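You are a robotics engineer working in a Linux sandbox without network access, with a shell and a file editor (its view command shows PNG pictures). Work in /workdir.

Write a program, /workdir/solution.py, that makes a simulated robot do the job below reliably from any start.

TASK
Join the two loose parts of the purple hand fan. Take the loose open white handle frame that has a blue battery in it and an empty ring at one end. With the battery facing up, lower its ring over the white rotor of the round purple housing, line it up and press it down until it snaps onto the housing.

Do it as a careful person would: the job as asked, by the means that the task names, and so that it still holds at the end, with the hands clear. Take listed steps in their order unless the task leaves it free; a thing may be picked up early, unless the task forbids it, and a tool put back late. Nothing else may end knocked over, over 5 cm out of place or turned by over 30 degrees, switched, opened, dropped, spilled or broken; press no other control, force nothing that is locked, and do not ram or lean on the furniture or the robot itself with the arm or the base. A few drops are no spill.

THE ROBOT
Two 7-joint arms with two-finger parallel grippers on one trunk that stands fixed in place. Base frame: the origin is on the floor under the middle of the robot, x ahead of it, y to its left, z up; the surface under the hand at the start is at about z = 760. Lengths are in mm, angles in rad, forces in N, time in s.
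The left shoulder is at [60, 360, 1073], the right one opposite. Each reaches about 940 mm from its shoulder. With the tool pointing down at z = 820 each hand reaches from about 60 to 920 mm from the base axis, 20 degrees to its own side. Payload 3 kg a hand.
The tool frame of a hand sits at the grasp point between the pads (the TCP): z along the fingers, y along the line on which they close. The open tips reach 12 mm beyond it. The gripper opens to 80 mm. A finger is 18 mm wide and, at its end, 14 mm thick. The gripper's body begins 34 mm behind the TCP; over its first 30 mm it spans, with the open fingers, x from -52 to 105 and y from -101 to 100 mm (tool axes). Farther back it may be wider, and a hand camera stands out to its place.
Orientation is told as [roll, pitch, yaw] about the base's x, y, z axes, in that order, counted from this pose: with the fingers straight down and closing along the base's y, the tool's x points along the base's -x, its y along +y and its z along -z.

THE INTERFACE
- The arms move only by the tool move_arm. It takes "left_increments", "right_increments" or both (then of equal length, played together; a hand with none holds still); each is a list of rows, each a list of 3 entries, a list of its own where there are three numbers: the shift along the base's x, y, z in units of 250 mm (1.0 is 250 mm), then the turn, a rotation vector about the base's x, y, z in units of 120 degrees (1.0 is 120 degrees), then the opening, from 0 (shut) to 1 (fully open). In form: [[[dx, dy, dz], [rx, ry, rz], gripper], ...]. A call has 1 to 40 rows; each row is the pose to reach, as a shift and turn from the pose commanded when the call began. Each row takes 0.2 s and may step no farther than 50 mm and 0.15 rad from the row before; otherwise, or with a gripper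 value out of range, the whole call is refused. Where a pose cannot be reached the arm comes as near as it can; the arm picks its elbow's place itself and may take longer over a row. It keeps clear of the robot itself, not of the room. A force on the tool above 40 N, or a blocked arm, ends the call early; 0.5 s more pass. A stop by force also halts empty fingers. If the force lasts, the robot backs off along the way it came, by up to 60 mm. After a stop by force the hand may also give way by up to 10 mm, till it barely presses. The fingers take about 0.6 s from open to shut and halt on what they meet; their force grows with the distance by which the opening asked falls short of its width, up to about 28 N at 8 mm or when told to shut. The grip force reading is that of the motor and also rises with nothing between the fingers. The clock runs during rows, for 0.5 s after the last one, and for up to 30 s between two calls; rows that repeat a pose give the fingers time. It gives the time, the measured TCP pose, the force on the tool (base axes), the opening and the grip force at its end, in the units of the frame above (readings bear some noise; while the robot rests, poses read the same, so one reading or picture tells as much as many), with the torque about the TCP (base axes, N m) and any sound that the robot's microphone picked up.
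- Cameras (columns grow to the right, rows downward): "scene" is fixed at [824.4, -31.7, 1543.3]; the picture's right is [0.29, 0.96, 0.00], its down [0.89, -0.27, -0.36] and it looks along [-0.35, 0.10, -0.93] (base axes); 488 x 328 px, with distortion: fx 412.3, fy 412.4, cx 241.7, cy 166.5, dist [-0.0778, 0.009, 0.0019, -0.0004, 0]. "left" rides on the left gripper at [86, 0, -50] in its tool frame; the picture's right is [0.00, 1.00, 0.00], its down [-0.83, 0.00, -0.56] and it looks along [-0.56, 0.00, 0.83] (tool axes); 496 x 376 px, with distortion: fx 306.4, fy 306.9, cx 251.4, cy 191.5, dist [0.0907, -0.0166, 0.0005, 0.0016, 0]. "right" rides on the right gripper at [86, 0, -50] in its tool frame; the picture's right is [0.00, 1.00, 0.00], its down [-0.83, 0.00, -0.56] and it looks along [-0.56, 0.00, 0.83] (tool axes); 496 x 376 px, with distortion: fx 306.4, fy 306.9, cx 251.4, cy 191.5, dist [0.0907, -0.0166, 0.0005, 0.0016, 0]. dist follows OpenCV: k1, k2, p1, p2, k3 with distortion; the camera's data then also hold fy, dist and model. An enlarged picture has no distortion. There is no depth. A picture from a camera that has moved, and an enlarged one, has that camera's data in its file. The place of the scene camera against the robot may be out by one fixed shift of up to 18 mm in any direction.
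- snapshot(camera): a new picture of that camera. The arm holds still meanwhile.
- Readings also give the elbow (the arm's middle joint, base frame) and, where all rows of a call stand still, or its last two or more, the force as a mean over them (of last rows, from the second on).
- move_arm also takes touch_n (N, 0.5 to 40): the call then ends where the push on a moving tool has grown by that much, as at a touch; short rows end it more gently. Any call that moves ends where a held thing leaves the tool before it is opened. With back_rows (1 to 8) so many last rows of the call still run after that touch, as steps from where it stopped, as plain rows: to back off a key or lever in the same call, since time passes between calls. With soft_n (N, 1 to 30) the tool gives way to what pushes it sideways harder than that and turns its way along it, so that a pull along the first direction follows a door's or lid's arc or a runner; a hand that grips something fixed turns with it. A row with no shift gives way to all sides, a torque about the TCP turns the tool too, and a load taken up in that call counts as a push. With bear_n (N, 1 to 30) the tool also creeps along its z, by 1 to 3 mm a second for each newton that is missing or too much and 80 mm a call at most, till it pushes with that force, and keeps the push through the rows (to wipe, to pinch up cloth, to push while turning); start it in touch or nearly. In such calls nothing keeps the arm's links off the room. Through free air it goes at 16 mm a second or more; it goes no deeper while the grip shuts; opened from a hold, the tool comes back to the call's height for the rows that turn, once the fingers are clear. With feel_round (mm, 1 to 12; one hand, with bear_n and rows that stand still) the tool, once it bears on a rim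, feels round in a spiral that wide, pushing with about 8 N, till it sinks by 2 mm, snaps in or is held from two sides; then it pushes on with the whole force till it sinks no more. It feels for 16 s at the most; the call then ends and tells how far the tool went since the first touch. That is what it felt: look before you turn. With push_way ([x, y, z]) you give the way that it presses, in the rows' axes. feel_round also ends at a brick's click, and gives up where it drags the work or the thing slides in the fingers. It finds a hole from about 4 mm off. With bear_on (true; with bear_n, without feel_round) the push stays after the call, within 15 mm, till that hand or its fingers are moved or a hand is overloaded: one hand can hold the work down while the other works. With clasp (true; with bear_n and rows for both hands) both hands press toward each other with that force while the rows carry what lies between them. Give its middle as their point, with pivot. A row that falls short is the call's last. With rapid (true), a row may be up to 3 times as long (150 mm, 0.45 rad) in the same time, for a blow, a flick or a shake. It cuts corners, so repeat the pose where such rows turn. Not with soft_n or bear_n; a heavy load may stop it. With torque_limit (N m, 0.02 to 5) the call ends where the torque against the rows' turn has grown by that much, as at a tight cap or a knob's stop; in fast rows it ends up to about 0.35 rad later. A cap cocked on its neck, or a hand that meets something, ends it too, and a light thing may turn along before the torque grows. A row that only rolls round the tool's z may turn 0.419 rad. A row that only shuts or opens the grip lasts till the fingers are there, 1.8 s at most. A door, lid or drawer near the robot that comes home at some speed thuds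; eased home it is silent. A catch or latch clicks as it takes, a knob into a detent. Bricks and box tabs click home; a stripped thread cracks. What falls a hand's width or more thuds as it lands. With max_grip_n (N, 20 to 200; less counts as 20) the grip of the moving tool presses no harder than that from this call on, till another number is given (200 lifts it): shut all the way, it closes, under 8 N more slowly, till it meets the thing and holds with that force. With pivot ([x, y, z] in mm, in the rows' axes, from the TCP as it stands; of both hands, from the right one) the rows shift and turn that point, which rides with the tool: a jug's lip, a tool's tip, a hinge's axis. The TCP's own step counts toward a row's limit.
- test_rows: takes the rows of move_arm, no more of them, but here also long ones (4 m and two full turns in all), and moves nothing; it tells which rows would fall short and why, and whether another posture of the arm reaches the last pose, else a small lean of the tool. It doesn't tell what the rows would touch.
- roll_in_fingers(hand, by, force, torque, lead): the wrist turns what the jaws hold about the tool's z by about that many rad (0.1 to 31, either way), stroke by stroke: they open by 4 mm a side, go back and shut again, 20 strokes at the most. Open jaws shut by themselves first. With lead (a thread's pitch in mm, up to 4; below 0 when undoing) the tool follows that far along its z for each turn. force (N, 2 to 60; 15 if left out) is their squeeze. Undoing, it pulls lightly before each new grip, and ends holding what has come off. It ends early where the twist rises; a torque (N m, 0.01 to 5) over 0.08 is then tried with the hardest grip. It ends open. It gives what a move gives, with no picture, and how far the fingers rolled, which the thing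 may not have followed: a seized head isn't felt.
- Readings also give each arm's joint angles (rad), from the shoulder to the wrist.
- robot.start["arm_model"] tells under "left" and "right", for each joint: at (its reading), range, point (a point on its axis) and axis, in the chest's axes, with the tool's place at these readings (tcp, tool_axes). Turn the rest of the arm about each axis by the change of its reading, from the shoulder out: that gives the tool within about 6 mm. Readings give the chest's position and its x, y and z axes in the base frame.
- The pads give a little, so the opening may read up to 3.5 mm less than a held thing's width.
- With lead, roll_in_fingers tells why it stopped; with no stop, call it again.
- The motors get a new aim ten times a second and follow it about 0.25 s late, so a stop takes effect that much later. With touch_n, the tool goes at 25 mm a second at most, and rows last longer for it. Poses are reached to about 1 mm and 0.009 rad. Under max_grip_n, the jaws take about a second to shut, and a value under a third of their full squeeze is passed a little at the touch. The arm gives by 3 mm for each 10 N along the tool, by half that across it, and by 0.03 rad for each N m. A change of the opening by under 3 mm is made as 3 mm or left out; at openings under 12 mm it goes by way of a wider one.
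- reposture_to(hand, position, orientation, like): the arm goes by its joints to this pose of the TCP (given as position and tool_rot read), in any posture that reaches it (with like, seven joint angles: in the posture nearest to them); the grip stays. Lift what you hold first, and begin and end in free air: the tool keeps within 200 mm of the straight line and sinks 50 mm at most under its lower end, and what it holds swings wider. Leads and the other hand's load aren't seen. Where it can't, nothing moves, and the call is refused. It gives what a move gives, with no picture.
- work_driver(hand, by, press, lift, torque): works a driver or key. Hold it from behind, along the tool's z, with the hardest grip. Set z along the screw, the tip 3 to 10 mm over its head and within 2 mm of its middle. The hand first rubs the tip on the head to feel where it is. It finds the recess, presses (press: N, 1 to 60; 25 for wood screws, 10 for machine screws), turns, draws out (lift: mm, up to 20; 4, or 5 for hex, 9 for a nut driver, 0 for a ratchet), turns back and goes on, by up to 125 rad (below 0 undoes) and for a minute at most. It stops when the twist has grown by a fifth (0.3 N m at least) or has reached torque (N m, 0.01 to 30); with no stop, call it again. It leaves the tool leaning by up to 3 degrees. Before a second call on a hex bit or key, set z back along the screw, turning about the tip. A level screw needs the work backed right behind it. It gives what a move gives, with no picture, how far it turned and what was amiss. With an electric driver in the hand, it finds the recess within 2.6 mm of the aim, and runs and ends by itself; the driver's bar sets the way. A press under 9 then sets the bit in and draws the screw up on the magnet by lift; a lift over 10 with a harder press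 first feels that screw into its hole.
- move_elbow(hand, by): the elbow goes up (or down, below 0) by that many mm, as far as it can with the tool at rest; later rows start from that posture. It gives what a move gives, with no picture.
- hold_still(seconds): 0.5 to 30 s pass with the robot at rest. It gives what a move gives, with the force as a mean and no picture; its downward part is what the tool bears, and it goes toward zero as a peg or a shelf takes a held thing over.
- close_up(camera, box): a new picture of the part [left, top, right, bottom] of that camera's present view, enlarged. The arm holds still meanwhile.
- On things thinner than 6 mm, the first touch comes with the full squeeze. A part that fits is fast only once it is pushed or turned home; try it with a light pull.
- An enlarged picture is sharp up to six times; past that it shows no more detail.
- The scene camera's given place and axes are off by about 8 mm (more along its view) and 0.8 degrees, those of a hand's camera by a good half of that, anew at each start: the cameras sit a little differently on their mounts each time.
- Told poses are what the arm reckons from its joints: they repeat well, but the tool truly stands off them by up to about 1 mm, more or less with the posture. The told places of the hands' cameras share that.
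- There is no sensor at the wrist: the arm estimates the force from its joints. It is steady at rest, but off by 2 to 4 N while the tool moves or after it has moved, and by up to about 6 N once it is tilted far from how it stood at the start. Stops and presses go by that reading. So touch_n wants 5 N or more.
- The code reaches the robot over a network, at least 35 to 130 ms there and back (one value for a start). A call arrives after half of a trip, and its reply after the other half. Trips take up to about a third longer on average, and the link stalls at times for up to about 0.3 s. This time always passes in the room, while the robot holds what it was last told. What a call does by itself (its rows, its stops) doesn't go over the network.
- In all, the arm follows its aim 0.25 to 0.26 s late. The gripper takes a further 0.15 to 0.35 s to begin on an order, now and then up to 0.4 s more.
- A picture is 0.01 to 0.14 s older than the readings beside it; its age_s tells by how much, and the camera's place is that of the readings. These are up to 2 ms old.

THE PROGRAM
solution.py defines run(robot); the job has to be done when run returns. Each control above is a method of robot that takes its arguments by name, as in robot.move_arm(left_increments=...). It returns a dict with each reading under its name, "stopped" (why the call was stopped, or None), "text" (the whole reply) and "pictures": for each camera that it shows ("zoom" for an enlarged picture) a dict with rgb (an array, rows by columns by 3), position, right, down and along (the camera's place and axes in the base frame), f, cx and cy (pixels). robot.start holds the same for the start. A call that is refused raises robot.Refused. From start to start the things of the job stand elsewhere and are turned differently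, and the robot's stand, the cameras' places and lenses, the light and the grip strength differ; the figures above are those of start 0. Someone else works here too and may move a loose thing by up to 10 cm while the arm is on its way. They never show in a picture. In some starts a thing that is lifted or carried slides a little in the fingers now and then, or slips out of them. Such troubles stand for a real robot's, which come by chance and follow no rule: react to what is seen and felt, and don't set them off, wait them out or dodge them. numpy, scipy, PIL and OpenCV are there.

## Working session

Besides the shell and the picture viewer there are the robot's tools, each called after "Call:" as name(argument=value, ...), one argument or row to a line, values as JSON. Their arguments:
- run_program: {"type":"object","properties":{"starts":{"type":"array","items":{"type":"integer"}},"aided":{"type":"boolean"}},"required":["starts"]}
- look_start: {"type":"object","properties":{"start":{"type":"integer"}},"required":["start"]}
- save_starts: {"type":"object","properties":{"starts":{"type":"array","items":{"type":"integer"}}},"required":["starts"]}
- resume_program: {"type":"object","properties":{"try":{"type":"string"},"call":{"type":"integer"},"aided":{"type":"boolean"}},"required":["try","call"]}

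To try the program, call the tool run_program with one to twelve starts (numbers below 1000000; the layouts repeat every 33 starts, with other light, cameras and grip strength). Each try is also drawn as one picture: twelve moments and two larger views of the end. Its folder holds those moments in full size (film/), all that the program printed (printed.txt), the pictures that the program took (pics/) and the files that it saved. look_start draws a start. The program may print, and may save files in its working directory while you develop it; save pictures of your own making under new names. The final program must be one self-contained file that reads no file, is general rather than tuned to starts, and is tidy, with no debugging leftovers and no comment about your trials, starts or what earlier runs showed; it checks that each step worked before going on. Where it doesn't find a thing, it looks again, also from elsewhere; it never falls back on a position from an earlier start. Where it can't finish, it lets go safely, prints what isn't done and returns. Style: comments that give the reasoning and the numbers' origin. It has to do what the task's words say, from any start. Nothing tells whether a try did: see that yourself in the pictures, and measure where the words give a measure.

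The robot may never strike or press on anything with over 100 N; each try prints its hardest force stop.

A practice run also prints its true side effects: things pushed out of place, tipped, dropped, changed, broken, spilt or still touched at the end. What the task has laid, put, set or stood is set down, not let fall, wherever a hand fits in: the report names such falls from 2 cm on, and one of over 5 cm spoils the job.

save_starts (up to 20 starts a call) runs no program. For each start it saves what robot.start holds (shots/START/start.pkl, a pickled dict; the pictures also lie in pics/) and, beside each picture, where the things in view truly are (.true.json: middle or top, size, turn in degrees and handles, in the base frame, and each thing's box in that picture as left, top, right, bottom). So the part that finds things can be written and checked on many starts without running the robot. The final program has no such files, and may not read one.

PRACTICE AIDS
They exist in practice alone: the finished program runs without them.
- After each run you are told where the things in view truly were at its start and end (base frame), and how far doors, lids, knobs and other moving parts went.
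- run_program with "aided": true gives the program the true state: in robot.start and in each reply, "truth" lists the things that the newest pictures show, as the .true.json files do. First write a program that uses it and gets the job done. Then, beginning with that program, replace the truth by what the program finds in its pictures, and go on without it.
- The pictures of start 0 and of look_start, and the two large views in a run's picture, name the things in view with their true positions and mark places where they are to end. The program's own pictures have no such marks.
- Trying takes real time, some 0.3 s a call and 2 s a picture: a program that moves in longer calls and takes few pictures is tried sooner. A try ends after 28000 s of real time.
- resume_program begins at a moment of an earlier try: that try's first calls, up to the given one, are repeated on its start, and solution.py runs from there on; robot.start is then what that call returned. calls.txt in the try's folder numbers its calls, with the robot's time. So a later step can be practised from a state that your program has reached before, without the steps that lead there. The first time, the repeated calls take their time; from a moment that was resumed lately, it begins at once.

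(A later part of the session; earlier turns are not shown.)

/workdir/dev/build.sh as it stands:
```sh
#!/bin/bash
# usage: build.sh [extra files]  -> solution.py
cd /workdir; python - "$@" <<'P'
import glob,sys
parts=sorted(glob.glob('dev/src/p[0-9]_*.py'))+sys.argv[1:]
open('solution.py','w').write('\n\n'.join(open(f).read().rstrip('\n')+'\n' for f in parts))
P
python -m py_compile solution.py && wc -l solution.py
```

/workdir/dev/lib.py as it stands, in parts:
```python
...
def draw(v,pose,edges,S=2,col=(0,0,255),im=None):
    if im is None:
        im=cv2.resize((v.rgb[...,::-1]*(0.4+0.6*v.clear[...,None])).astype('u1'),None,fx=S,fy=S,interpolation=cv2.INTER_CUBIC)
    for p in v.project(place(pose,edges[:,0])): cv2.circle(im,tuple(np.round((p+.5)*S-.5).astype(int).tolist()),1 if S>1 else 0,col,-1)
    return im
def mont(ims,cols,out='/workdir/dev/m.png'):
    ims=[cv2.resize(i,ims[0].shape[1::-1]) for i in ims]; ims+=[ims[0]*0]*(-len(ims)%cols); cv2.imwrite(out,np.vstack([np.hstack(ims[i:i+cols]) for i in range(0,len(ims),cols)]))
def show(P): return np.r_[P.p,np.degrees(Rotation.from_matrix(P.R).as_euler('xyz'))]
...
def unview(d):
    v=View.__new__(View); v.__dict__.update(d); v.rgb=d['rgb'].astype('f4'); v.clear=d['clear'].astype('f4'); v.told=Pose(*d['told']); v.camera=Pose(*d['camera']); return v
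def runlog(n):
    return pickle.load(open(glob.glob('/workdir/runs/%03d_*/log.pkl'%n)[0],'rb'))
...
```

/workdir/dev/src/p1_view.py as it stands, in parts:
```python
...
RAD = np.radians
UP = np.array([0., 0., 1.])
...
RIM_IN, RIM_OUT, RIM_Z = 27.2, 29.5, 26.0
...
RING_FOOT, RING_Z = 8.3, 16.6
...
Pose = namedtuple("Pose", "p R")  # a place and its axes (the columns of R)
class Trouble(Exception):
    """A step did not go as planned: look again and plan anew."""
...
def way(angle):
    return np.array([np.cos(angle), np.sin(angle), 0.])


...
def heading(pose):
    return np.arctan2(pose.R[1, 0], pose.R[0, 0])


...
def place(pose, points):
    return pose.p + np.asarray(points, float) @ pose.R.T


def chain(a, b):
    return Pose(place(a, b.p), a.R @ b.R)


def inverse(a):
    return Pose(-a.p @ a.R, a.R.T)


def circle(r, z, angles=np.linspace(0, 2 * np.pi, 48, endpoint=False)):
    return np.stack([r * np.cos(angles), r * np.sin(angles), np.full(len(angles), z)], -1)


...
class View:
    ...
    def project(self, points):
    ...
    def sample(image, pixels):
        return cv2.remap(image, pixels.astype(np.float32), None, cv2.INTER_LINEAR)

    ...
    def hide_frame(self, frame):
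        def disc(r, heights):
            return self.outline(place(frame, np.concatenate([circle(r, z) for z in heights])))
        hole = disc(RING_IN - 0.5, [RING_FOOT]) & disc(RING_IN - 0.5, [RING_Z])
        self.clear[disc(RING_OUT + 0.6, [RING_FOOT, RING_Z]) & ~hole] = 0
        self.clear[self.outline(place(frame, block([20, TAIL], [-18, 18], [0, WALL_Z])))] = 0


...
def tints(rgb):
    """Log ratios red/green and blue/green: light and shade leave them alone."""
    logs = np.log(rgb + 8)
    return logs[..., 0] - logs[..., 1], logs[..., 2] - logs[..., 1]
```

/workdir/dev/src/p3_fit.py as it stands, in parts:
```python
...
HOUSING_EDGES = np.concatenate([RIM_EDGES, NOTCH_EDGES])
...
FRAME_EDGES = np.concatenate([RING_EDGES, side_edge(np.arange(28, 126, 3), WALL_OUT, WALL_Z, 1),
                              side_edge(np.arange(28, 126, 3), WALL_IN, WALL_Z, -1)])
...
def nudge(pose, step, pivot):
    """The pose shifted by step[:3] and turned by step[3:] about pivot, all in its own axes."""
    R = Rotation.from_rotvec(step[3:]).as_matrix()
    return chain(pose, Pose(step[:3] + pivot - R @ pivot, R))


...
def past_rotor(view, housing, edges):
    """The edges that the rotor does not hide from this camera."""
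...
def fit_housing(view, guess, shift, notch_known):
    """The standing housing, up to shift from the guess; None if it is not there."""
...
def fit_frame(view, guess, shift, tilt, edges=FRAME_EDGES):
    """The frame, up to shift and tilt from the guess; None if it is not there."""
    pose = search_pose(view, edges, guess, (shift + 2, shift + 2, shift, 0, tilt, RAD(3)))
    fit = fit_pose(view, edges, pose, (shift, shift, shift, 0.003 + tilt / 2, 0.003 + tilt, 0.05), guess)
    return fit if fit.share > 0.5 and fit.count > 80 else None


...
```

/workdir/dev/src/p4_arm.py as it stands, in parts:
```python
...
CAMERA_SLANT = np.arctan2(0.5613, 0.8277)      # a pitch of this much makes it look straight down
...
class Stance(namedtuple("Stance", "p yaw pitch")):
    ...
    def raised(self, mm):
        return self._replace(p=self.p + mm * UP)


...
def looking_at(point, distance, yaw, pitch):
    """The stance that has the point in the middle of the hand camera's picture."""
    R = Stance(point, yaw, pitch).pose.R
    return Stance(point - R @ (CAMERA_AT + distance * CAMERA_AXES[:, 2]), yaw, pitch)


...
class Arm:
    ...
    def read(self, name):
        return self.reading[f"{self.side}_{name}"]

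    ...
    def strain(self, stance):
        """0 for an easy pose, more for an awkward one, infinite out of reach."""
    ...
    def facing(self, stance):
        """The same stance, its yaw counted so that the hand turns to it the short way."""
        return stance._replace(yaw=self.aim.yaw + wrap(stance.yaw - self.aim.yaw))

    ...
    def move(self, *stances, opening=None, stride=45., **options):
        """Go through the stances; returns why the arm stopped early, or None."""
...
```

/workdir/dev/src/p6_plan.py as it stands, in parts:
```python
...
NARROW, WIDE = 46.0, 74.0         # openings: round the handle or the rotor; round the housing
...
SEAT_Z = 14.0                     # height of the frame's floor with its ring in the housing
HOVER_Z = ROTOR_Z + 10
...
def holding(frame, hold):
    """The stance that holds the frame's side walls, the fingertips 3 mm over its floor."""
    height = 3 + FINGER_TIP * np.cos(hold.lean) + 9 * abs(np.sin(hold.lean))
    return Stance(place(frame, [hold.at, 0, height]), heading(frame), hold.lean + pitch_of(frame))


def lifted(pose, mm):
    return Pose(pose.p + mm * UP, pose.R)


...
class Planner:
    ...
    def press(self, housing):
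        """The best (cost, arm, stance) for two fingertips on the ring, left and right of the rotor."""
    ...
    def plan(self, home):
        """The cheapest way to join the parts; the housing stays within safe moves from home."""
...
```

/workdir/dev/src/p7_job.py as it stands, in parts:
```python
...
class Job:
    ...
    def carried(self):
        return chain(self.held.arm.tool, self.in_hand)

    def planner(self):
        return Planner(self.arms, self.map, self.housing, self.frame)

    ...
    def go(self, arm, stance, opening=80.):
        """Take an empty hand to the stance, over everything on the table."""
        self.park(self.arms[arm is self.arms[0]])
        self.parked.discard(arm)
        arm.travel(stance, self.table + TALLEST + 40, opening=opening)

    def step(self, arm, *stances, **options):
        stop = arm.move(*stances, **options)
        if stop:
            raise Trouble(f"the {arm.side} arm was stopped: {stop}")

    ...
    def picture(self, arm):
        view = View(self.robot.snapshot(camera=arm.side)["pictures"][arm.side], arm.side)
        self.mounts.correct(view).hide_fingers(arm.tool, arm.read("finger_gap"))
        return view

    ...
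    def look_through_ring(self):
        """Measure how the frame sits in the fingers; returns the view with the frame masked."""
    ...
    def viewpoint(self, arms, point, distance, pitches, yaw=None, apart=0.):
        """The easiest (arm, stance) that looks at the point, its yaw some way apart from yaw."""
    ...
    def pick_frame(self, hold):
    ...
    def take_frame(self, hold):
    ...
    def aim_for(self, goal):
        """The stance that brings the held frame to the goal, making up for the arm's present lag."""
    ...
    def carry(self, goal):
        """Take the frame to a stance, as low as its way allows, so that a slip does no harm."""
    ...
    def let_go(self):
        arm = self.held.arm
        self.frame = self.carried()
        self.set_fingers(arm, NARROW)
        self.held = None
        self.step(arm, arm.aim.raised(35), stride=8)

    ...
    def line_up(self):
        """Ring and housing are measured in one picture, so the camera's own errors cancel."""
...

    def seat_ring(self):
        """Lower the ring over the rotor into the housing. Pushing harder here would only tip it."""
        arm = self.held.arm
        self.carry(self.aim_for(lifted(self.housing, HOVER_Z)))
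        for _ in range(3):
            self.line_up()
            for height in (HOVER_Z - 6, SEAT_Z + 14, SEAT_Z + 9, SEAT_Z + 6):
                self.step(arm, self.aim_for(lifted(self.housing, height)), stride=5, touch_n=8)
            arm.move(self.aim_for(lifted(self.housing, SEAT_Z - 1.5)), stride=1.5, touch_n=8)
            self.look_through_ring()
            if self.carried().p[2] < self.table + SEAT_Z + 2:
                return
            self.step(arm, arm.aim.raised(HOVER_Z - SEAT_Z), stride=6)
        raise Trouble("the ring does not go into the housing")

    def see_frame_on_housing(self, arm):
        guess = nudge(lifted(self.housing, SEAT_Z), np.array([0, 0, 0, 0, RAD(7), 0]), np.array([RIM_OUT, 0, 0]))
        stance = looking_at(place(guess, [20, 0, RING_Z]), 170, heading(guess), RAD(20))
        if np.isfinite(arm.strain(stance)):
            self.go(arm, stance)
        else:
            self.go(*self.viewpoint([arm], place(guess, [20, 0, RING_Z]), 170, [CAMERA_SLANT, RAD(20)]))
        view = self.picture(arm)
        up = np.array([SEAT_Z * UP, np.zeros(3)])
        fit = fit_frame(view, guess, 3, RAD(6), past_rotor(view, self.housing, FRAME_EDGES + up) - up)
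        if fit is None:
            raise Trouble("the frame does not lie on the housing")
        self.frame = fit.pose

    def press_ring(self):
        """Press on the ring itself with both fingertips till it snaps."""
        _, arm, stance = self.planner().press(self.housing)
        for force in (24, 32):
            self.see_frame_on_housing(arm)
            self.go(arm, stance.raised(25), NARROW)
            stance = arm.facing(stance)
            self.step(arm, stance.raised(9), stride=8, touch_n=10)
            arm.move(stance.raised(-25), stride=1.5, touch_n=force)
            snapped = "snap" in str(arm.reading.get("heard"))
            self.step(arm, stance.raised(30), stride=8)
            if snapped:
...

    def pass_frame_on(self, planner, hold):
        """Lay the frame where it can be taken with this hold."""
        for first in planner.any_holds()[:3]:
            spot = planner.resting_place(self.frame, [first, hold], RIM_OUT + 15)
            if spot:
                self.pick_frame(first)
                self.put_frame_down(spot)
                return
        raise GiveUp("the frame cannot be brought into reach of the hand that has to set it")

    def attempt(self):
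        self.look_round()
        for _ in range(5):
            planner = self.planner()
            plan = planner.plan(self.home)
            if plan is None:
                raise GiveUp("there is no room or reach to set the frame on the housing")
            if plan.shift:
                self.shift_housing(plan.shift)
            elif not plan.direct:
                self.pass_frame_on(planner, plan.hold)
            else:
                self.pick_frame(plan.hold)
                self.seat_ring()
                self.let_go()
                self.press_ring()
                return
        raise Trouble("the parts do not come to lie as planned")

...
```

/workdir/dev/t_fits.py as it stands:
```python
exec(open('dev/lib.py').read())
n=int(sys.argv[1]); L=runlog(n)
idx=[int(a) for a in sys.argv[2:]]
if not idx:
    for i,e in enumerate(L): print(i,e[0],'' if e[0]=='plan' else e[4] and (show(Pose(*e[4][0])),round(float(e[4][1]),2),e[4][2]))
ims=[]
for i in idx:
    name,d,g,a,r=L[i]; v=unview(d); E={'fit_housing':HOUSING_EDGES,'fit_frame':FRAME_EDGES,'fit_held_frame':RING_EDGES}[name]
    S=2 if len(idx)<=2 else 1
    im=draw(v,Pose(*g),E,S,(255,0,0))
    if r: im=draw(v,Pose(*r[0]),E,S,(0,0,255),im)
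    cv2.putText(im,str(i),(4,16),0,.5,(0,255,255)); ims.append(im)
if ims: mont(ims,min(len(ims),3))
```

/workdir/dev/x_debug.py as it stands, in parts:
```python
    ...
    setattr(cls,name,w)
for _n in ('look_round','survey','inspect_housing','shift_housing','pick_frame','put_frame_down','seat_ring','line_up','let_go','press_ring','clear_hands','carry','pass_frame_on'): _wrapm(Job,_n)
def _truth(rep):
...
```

```bash
cd /workdir; sed -n '/seat_ring/,$p' runs/020_start9/log.txt | sed 's/array//g; s/  */ /g; s/q3.*q7 [-0-9.]*//; s/motor.*handl/handl/' | cut -c1-200; python dev/t_fits.py 20 | tail -5 | cut -c1-30; python dev/t_fits.py 20 4 5 6 7 8
```

```text
seat_ring t 44.1 cpu 8
carry t 44.1 cpu 8
 move r 8 [ 747.66 -171. 831.01] [94.2 0. ] err [-0.36 -0.8 0.19] F [-0.5, 0.8, 1.7] gap 33.2  ('ring-h', ([-0.98, 1.04, 54.6 , -0. , 0.17, -0.29])) handl[748.0, -176.0, 825.0]/-176.0/4
line_up t 46.4 cpu 8
 fit_held_frame guess [ 750.76 -227.57 815.61 -0. 0.17 93.92] -> (([ 751.69, -228.57, 818.73, -0.01, 3.83, 93.92]), 0.83, 178)
 fit_housing guess [ 751.73 -226.51 761.01 0. 0. 94.2 ] -> (([ 752.68, -226.7 , 760.45, -0.01, 0. , 94.32]), 0.84, 88)
 move r 2 [ 748.33 -170.13 832.11] [94.61 -3.83] err [-0.23 -0.17 -0.21] F [0.2, -0.5, -0.6] gap 33.2  ('ring-h', ([ 0.67, -0.29, 54.43, 0.23, -0.18, 0.18])) handl[748.0, -174.0, 826.0]/-175.0/0
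 fit_held_frame guess [ 752.93 -226.02 815.47 0.23 -0.18 94.51] -> (([ 753.03, -226.73, 816.13, 0.3 , 0.69, 94.51]), 0.92, 172)
 fit_housing guess [ 752.68 -226.7 761.04 0. 0. 94.32] -> (([ 752.73, -226.81, 760.43, -0.01, 0. , 94.36]), 0.84, 87)
 move r 3 [ 748.15 -170.39 826.7 ] [94.46 -4.52] err [ 0.35 -0.61 0.1 ] F [1.7, 0.3, 0.5] gap 33.2  ('ring-h', ([-0.51, -0.68, 49.43, 0.19, 0.12, 0.14])) handl[749.0, -175.0, 820.0]/-175.0/0
 move r 6 [ 747.55 -169.95 805.39] [94.31 -4.64] err [ 0.25 -0.15 0.41] F [0.4, 0.1, 0.8] gap 33.2  ('ring-h', ([ 0.44, -0.05, 28.43, 0.19, 0.12, 0.14])) handl[748.0, -174.0, 799.0]/-175.0/0
 move r 3 [ 747.65 -170.41 800.07] [94.17 -4.75] err [-0.15 0.31 0.73] F [0.6, 0.4, -1.0] gap 33.2  ('ring-h', ([ 0.46, 0.76, 23.43, 0.19, 0.12, -0.37])) handl[748.0, -174.0, 794.0]/-176.0/0
 move r 2 [ 748.05 -170.88 796.76] [94.54 -4.87] err [ 0.05 -0.52 0.74] F [0.3, -0.1, 0.1] gap 33.2  ('ring-h', ([-0.87, -0.25, 20.07, 0.19, 0.06, 0.14])) handl[748.0, -175.0, 791.0]/-175.0/0
 move r 7 [ 747.86 -170.04 789.25] [94.4 -4.93] err [ 0.04 -0.36 4.05] F [-1.8, -0.4, 5.4] gap 33.2  ('ring-h', ([ 0.19, -0.07, 15.7 , 0.19, -0.11, 0.09])) handl[748.0, -174.0, 787.0]/-175.0/1
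 fit_held_frame guess [ 752.78 -226.61 776.74 0.19 -0.11 94.44] -> (([ 752.61, -226.63, 777.74, 0.48, 0.45, 94.45]), 0.79, 172)
 move r 8 [ 747.86 -170.04 830.25] [94.4 -4.93] err [-0.56 -0.36 0.25] F [0.7, 0.7, -0.3] gap 33.2  ('ring-h', ([ 0.34, 0.62, 53.5 , 0.37, 0.05, 0.14])) handl[748.0, -174.0, 824.0]/-175.0/0
line_up t 57.1 cpu 8
 fit_held_frame guess [ 752.08 -226.52 814.54 0.37 0.05 94.49] -> (([ 752.31, -226.57, 814.31, 0.47, 0.36, 94.49]), 0.92, 169)
 fit_housing guess [ 752.73 -226.81 761.04 0. 0. 94.36] -> (([ 753.06, -227.64, 760.31, -0.01, 0. , 94.23]), 0.83, 84)
 move r 2 [ 748.81 -171.19 826.34] [94.13 -5.29] err [-0.11 -0.21 0.36] F [-0.3, 0.1, 0.1] gap 33.2  ('ring-h', ([ 0.01, -0.2 , 49.47, 0.47, 0.36, -0.2 ])) handl[749.0, -175.0, 820.0]/-176.0/0
 move r 6 [ 748.36 -171.34 805.22] [94.33 -5.64] err [ 0.14 -0.06 0.38] F [2.5, -0.8, -0.1] gap 33.2  ('ring-h', ([ 0.22, 0.06, 27.69, 0.47, -0.33, -0.25])) handl[749.0, -175.0, 799.0]/-176.0/1
 move r 3 [ 748.12 -171.49 800.2 ] [94.58 -5.32] err [-0.02 -0.61 0.3 ] F [1.6, 1.7, -0.4] gap 33.2  ('ring-h', ([-0.59, 0.03, 23.1 , 0.58, 0.19, 0.27])) handl[748.0, -176.0, 794.0]/-175.0/0
 move r 2 [ 748.29 -170.94 797.29] [94.31 -5.5 ] err [ 0.51 -0.26 0.91] F [0.1, 2.2, 0.7] gap 33.2  ('ring-h', ([ 0.23, -0.74, 20.91, 0.58, 0.3 , 0.27])) handl[749.0, -175.0, 792.0]/-175.0/0
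 move r 7 [ 747.76 -171.29 789.17] [94.03 -5.8 ] err [ 0.94 -0.61 2.43] F [0.6, 0.7, 5.1] gap 33.2  ('ring-h', ([-0.37, -0.12, 13.98, 0.35, -0.04, -0.26])) handl[749.0, -175.0, 785.0]/-176.0/0
 fit_held_frame guess [ 753.22 -228. 775.02 0.35 -0.04 93.97] -> (([ 753.06, -227.67, 775.21, 0.47, -0.26, 93.97]), 0.78, 171)
let_go t 64.2 cpu 9
 move r 5 [ 747.76 -171.29 789.17] [94.03 -5.8 ] err [0.44 0.19 0.33] F [1.3, 0.7, 1.3] gap 46.2  ('ring-h', ([ 0.92, 0.52, 11.67, 0.87, -0.66, -0.23])) handl[748.0, -175.0, 781.0]/-175.0/8
 move r 6 [ 747.76 -171.29 824.17] [94.03 -5.8 ] err [ 0.04 -0.01 0.03] F [-0.7, 0.4, 0.6] gap 46.2  handl[748.0, -175.0, 781.0]/-175.0/8
press_ring t 68.0 cpu 9
 move r 7 [ 749.8 -183.49 881.14] [94.23 20. ] err [ 0.2 -0.11 1.06] F [0.6, 2.2, 0.8] gap 80.0  handl[748.0, -175.0, 781.0]/-175.0/8
 fit_frame guess [ 753.05 -227.42 778.64 0. 7. 94.23] -> (([ 752.92, -227.57, 778.04, 0.22, 6.62, 94.7 ]), 0.74, 312)
 move r 5 [ 753.06 -227.64 828.64] [94.23 0. ] err [ 0.14 -0.56 0.26] F [-0.8, 0.2, 0.5] gap 46.0  handl[748.0, -175.0, 781.0]/-175.0/8
 move r 3 [ 753.06 -227.64 812.64] [94.23 0. ] err [0.04 0.24 0.36] F [0.8, 1.7, 1.9] gap 46.0  handl[748.0, -175.0, 781.0]/-175.0/8
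 move r 20 [ 753.06 -227.64 783.08] [94.23 0. ] err [ 1.44 -0.66 19.32] F [0.2, 0.6, 4.5] gap 46.0  stopped in row 17 (right hand): the force on the tool changed by as much as was asked; the commanded
 move r 5 [ 753.06 -227.64 833.64] [94.23 0. ] err [-0.76 -0.06 -1.24] F [-0.2, -0.2, 1.8] gap 46.0  handl[749.0, -173.0, 781.0]/-176.0/7
 move r 5 [ 749.8 -183.49 881.14] [94.23 20. ] err [-1.5 0.49 -1.04] F [1.0, 0.0, 0.6] gap 80.0  handl[749.0, -173.0, 781.0]/-176.0/7
 fit_frame guess [ 753.05 -227.42 778.64 0. 7. 94.23] -> (([ 752.9 , -226.37, 777.77, 0.03, 6.97, 93.47]), 0.73, 312)
clear_hands t 81.0 cpu 10
end t 81.0 cpu 10
9 fit_held_frame (array([ 752.
10 fit_housing (array([ 753.06
11 fit_held_frame (array([ 753
12 fit_frame (array([ 752.92, 
13 fit_frame (array([ 752.9 , 
```

View /workdir/dev/m.png

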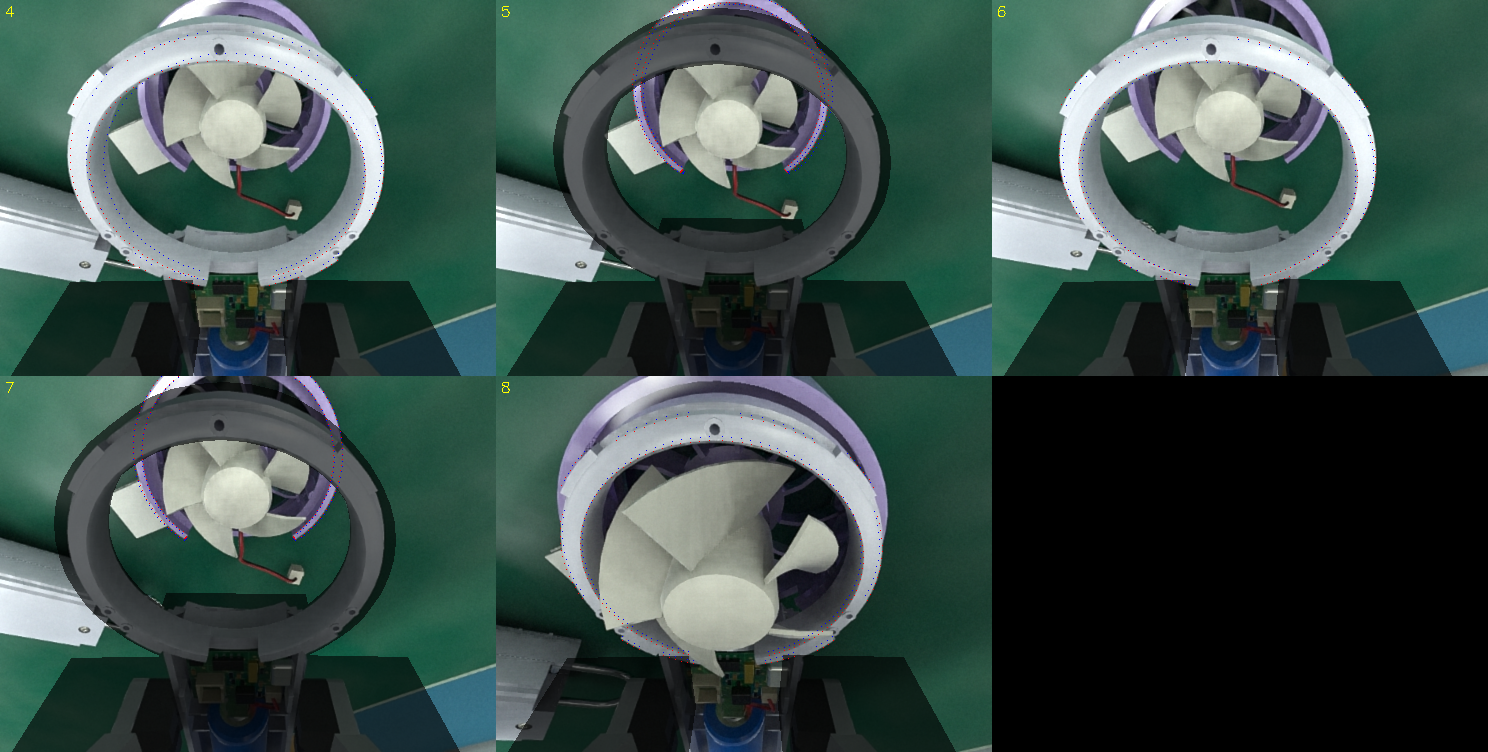

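```bash
cd /workdir; cat > dev/t1.py <<'E'
exec(open('dev/lib.py').read())
L=runlog(20)
ims=[]
for i in (8,11):
  name,d,g,a,r=L[i]; v=unview(d); v.clear[:]=1
  ims.append(cv2.resize(d['rgb'][:330,40:420,::-1],None,fx=2,fy=2,interpolation=cv2.INTER_CUBIC))
for i in (12,13):
  name,d,g,a,r=L[i]; v=unview(d)
  ims.append(cv2.resize(d['rgb'][70:235,130:320,::-1],None,fx=4,fy=4,interpolation=cv2.INTER_CUBIC))
mont(ims,2)
E
python dev/t1.py
```

```text
(no output)
```

View /workdir/dev/m.png

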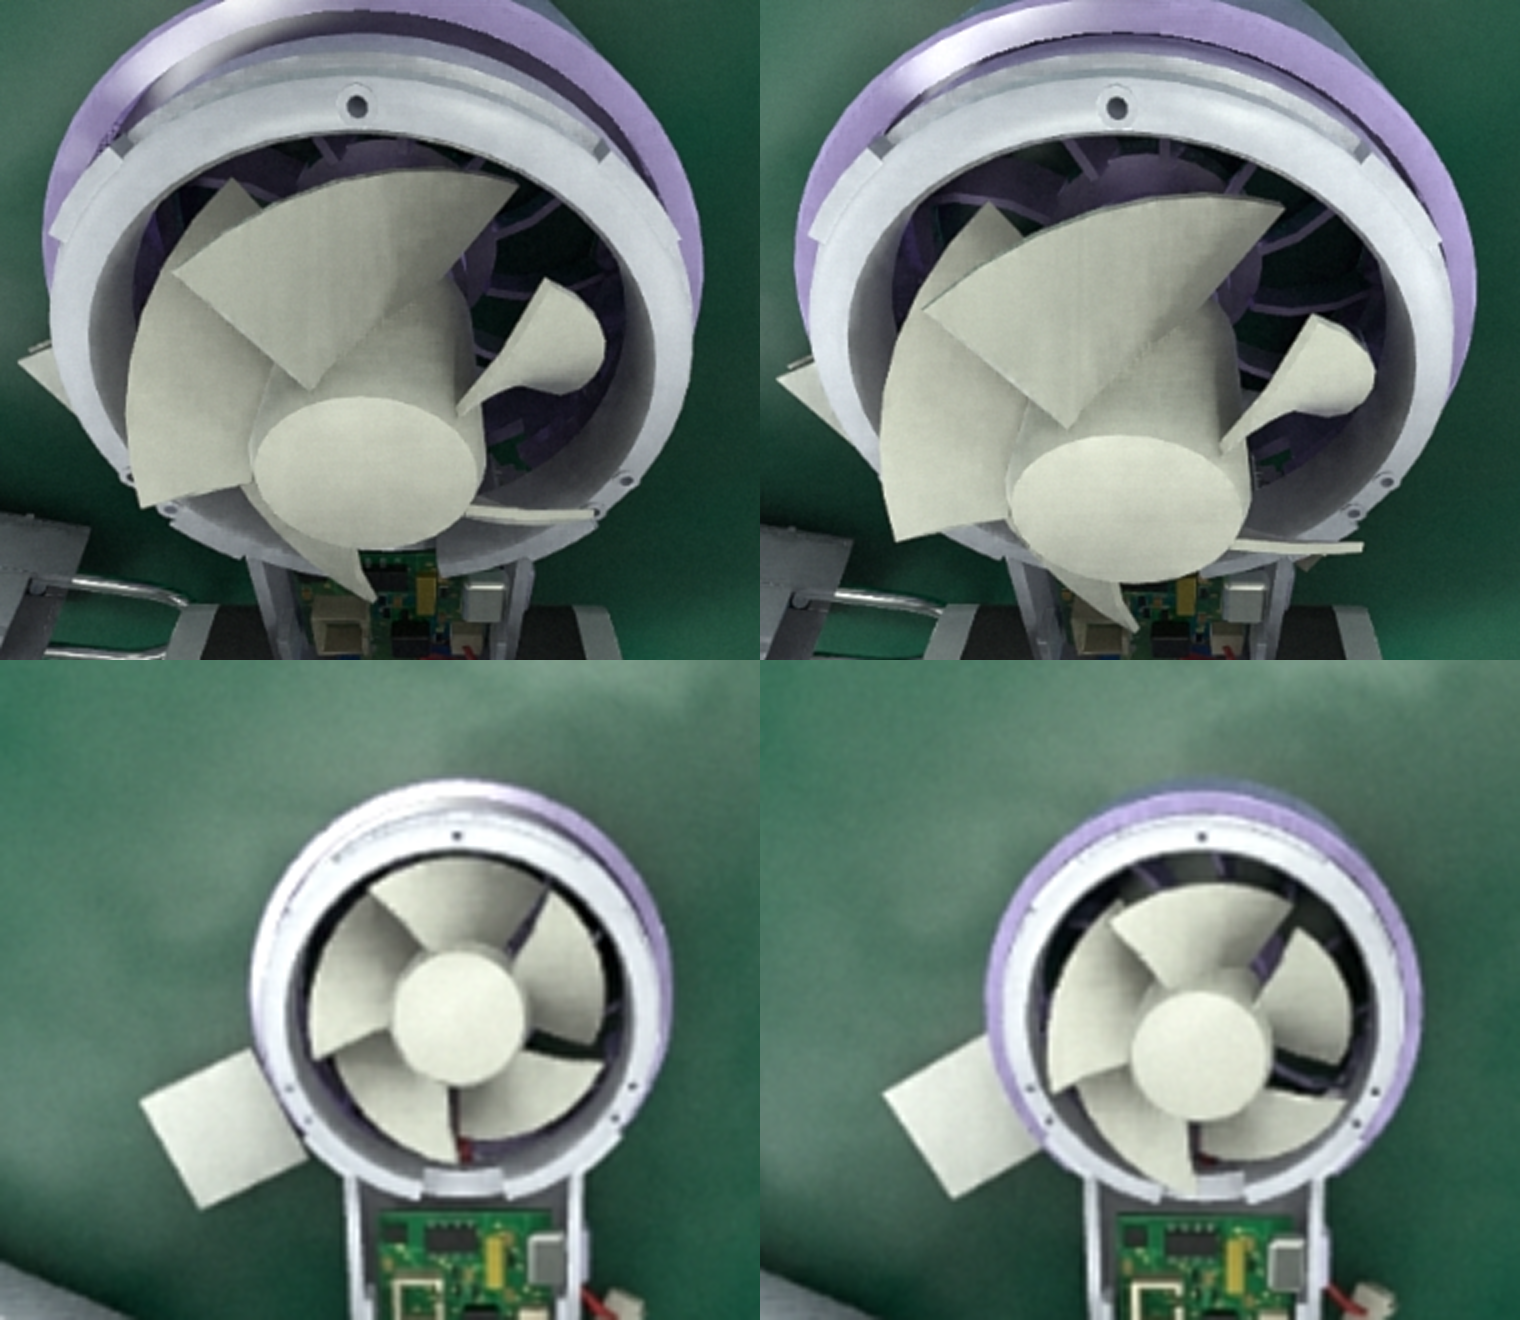

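```bash
cd /workdir; cat > dev/t1.py <<'E'
exec(open('dev/lib.py').read())
L=runlog(20)
ims=[]
for i,j in ((8,7),(11,10)):
  name,d,g,a,r=L[i]; v=unview(d); fr=Pose(*r[0]); v.hide_frame(fr)
  h=Pose(*L[j][4][0])
  f=fit_housing(v,h,2,True)
  print(show(h),f and (show(f.pose),f[1:]), f and show(chain(inverse(f.pose),fr)))
  ims.append(draw(v,f.pose if f else h,HOUSING_EDGES,2)[:660,80:840])
mont(ims,2)
E
python dev/t1.py
```

```text
[ 752.73 -226.81  760.43   -0.01    0.     94.36] None None
[ 753.06 -227.64  760.31   -0.01    0.     94.23] None None
```

View /workdir/dev/m.png

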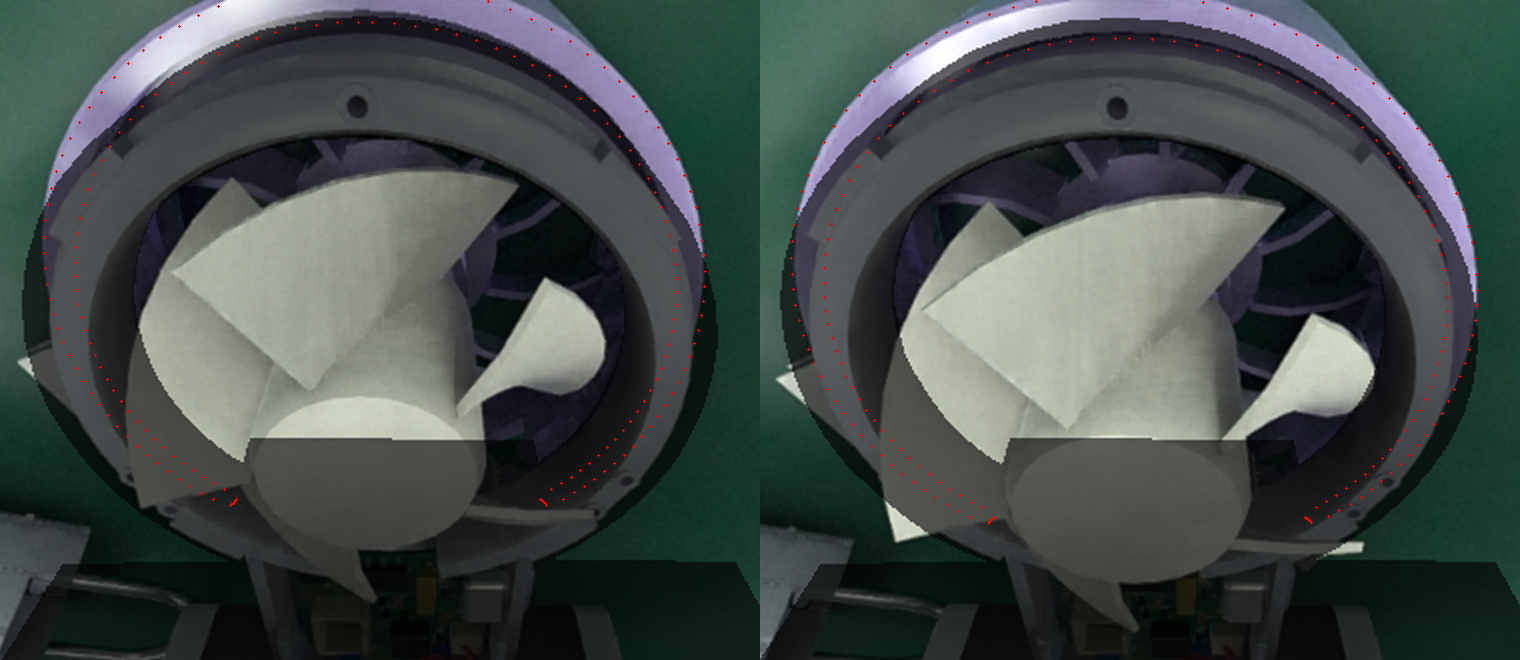

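```bash
cd /workdir; python - <<'E'
s=open('dev/src/p7_job.py').read()
a=s.index('    def seat_ring'); b=s.index('    def pass_frame_on')
s=s[:a]+'''    def seat_ring(self):
        """Lower the ring over the rotor into the housing. Pushing harder here would only tip it."""
        arm = self.held.arm
        for slack in (2, 2.5, 4):
            self.line_up()
            for height in (HOVER_Z - 6, SEAT_Z + 14, SEAT_Z + 9, SEAT_Z + 6):
                self.step(arm, self.aim_for(lifted(self.housing, height)), stride=5, touch_n=8)
            arm.move(self.aim_for(lifted(self.housing, SEAT_Z - 1.5)), stride=1.5, touch_n=8)
            if self.carried().p[2] > self.table + SEAT_Z + 0.8:
                # The fit is closer than the arm's aim, so the ring is rubbed round till it drops in.
                spiral = [arm.aim._replace(p=arm.aim.p + r * way(6 * r)) for r in np.linspace(0.8, 2.2, 14)]
                self.step(arm, *spiral, arm.aim)
            self.look_through_ring()
            if self.carried().p[2] < self.table + SEAT_Z + slack:
                return
            self.step(arm, arm.aim.raised(HOVER_Z - SEAT_Z), stride=6)
        raise Trouble("the ring does not go into the housing")

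    def see_frame_on_housing(self, arm):
        guess = nudge(lifted(self.housing, SEAT_Z), np.array([0, 0, 0, 0, RAD(7), 0]), np.array([RIM_OUT, 0, 0]))
        point = place(guess, [20, 0, RING_Z])
        stance = looking_at(point, 170, heading(guess), RAD(20))
        if not np.isfinite(arm.strain(stance)):
            _, stance = self.viewpoint([arm], point, 170, [CAMERA_SLANT, RAD(20)])
        self.go(arm, stance)
        view = self.picture(arm)
        up = np.array([SEAT_Z * UP, np.zeros(3)])
        fit = fit_frame(view, guess, 3, RAD(6), past_rotor(view, self.housing, FRAME_EDGES + up) - up)
        if fit is None:
            raise Trouble("the frame does not lie on the housing")
        self.frame = fit.pose

    def press_ring(self):
        """Press on the ring itself with both fingertips; tells whether it snapped."""
        _, arm, stance = self.planner().press(self.housing)
        self.see_frame_on_housing(arm)
        for force in (24, 32):
            self.go(arm, stance.raised(25), NARROW)
            stance = arm.facing(stance)
            self.step(arm, stance.raised(9), stride=8, touch_n=10)
            arm.move(stance.raised(-25), stride=1.5, touch_n=force)
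            snapped = "snap" in str(arm.reading.get("heard"))
            self.step(arm, stance.raised(30), stride=8)
            self.see_frame_on_housing(arm)
            if snapped:
                return True
        return False

    def holds_to_a_pull(self, hold):
        """Take the handle again and lift it a little: a housing that is fast comes along."""
        arm = hold.arm
        self.go(arm, holding(self.frame, hold).raised(40), NARROW)
        self.take_frame(hold)
        down = arm.aim
        before = self.look_through_ring()
        self.step(arm, down.raised(8), stride=2)
        after = self.look_through_ring()
        # The far side of the rim shows beyond the ring, and stays put in the picture if it is fast.
        rim = place(self.carried(), np.concatenate([circle(r, RIM_Z - SEAT_Z, RAD(np.arange(120, 241, 3)))
                                                    for r in (28.5, 29)]))
        purple = [np.median(tints(view.sample(view.rgb, after.project(rim)[None]))[1]) for view in (before, after)]
        if purple[1] < purple[0] / 2:
            self.step(arm, self.aim_for(lifted(self.housing, HOVER_Z)), stride=6)
            return False
        self.step(arm, down, stride=2)
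        self.let_go()
        return True

    def join(self, hold):
        self.pick_frame(hold)
        self.carry(self.aim_for(lifted(self.housing, HOVER_Z)))
        for _ in range(3):
            self.seat_ring()
            self.let_go()
            if self.press_ring() or self.holds_to_a_pull(hold):
                return
        raise Trouble("the ring does not snap in")

'''+s[b:]
s=s.replace('''                self.pick_frame(plan.hold)
                self.seat_ring()
                self.let_go()
                self.press_ring()
                return
''','''                return self.join(plan.hold)
''')
open('dev/src/p7_job.py','w').write(s)
E
cat > dev/summ.py <<'E'
import sys,glob,re,os
a,b=int(sys.argv[1]),int(sys.argv[2])
for d in sorted(glob.glob('/workdir/runs/*_start*')):
    n=int(os.path.basename(d).split('_')[0])
    if not a<=n<=b or not os.path.exists(d+'/log.txt'): continue
    T=open(d+'/log.txt').read().split('\n')
    steps=''.join({'look_round':'|L','survey':'','inspect_housing':'i','shift_housing':'SHIFT','pick_frame':'p','put_frame_down':'d','seat_ring':'S','line_up':'u','let_go':'g','press_ring':'P','clear_hands':'c','pass_frame_on':'RELAY','holds_to_a_pull':'PULL'}.get(l.split(' ')[0],'') for l in T)
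    plans=[re.sub(r'np\.|array|_| +(?=[ \]])','',l.strip()[5:]) for l in T if 'PLAN' in l]
    sh={}
    for l in T:
        m=re.match(r'\s+(fit_\w+) .*-> (None|.*, ([0-9.]+), (\d+)\))',l)
        if m: sh.setdefault(m[1][4:],[]).append(float(m[3]) if m[3] else -1)
    print(os.path.basename(d),steps,plans[0] if plans else '',{k:min(v) for k,v in sh.items()},T[-2])
    for l in T:
        if 'out of reach' in l and 'move' in l: print('     OOR',l[:80])
E
sed -i "s/'pass_frame_on')/'pass_frame_on','holds_to_a_pull')/" dev/x_debug.py; dev/build.sh dev/x_debug.py
```

```text
1404 solution.py
```

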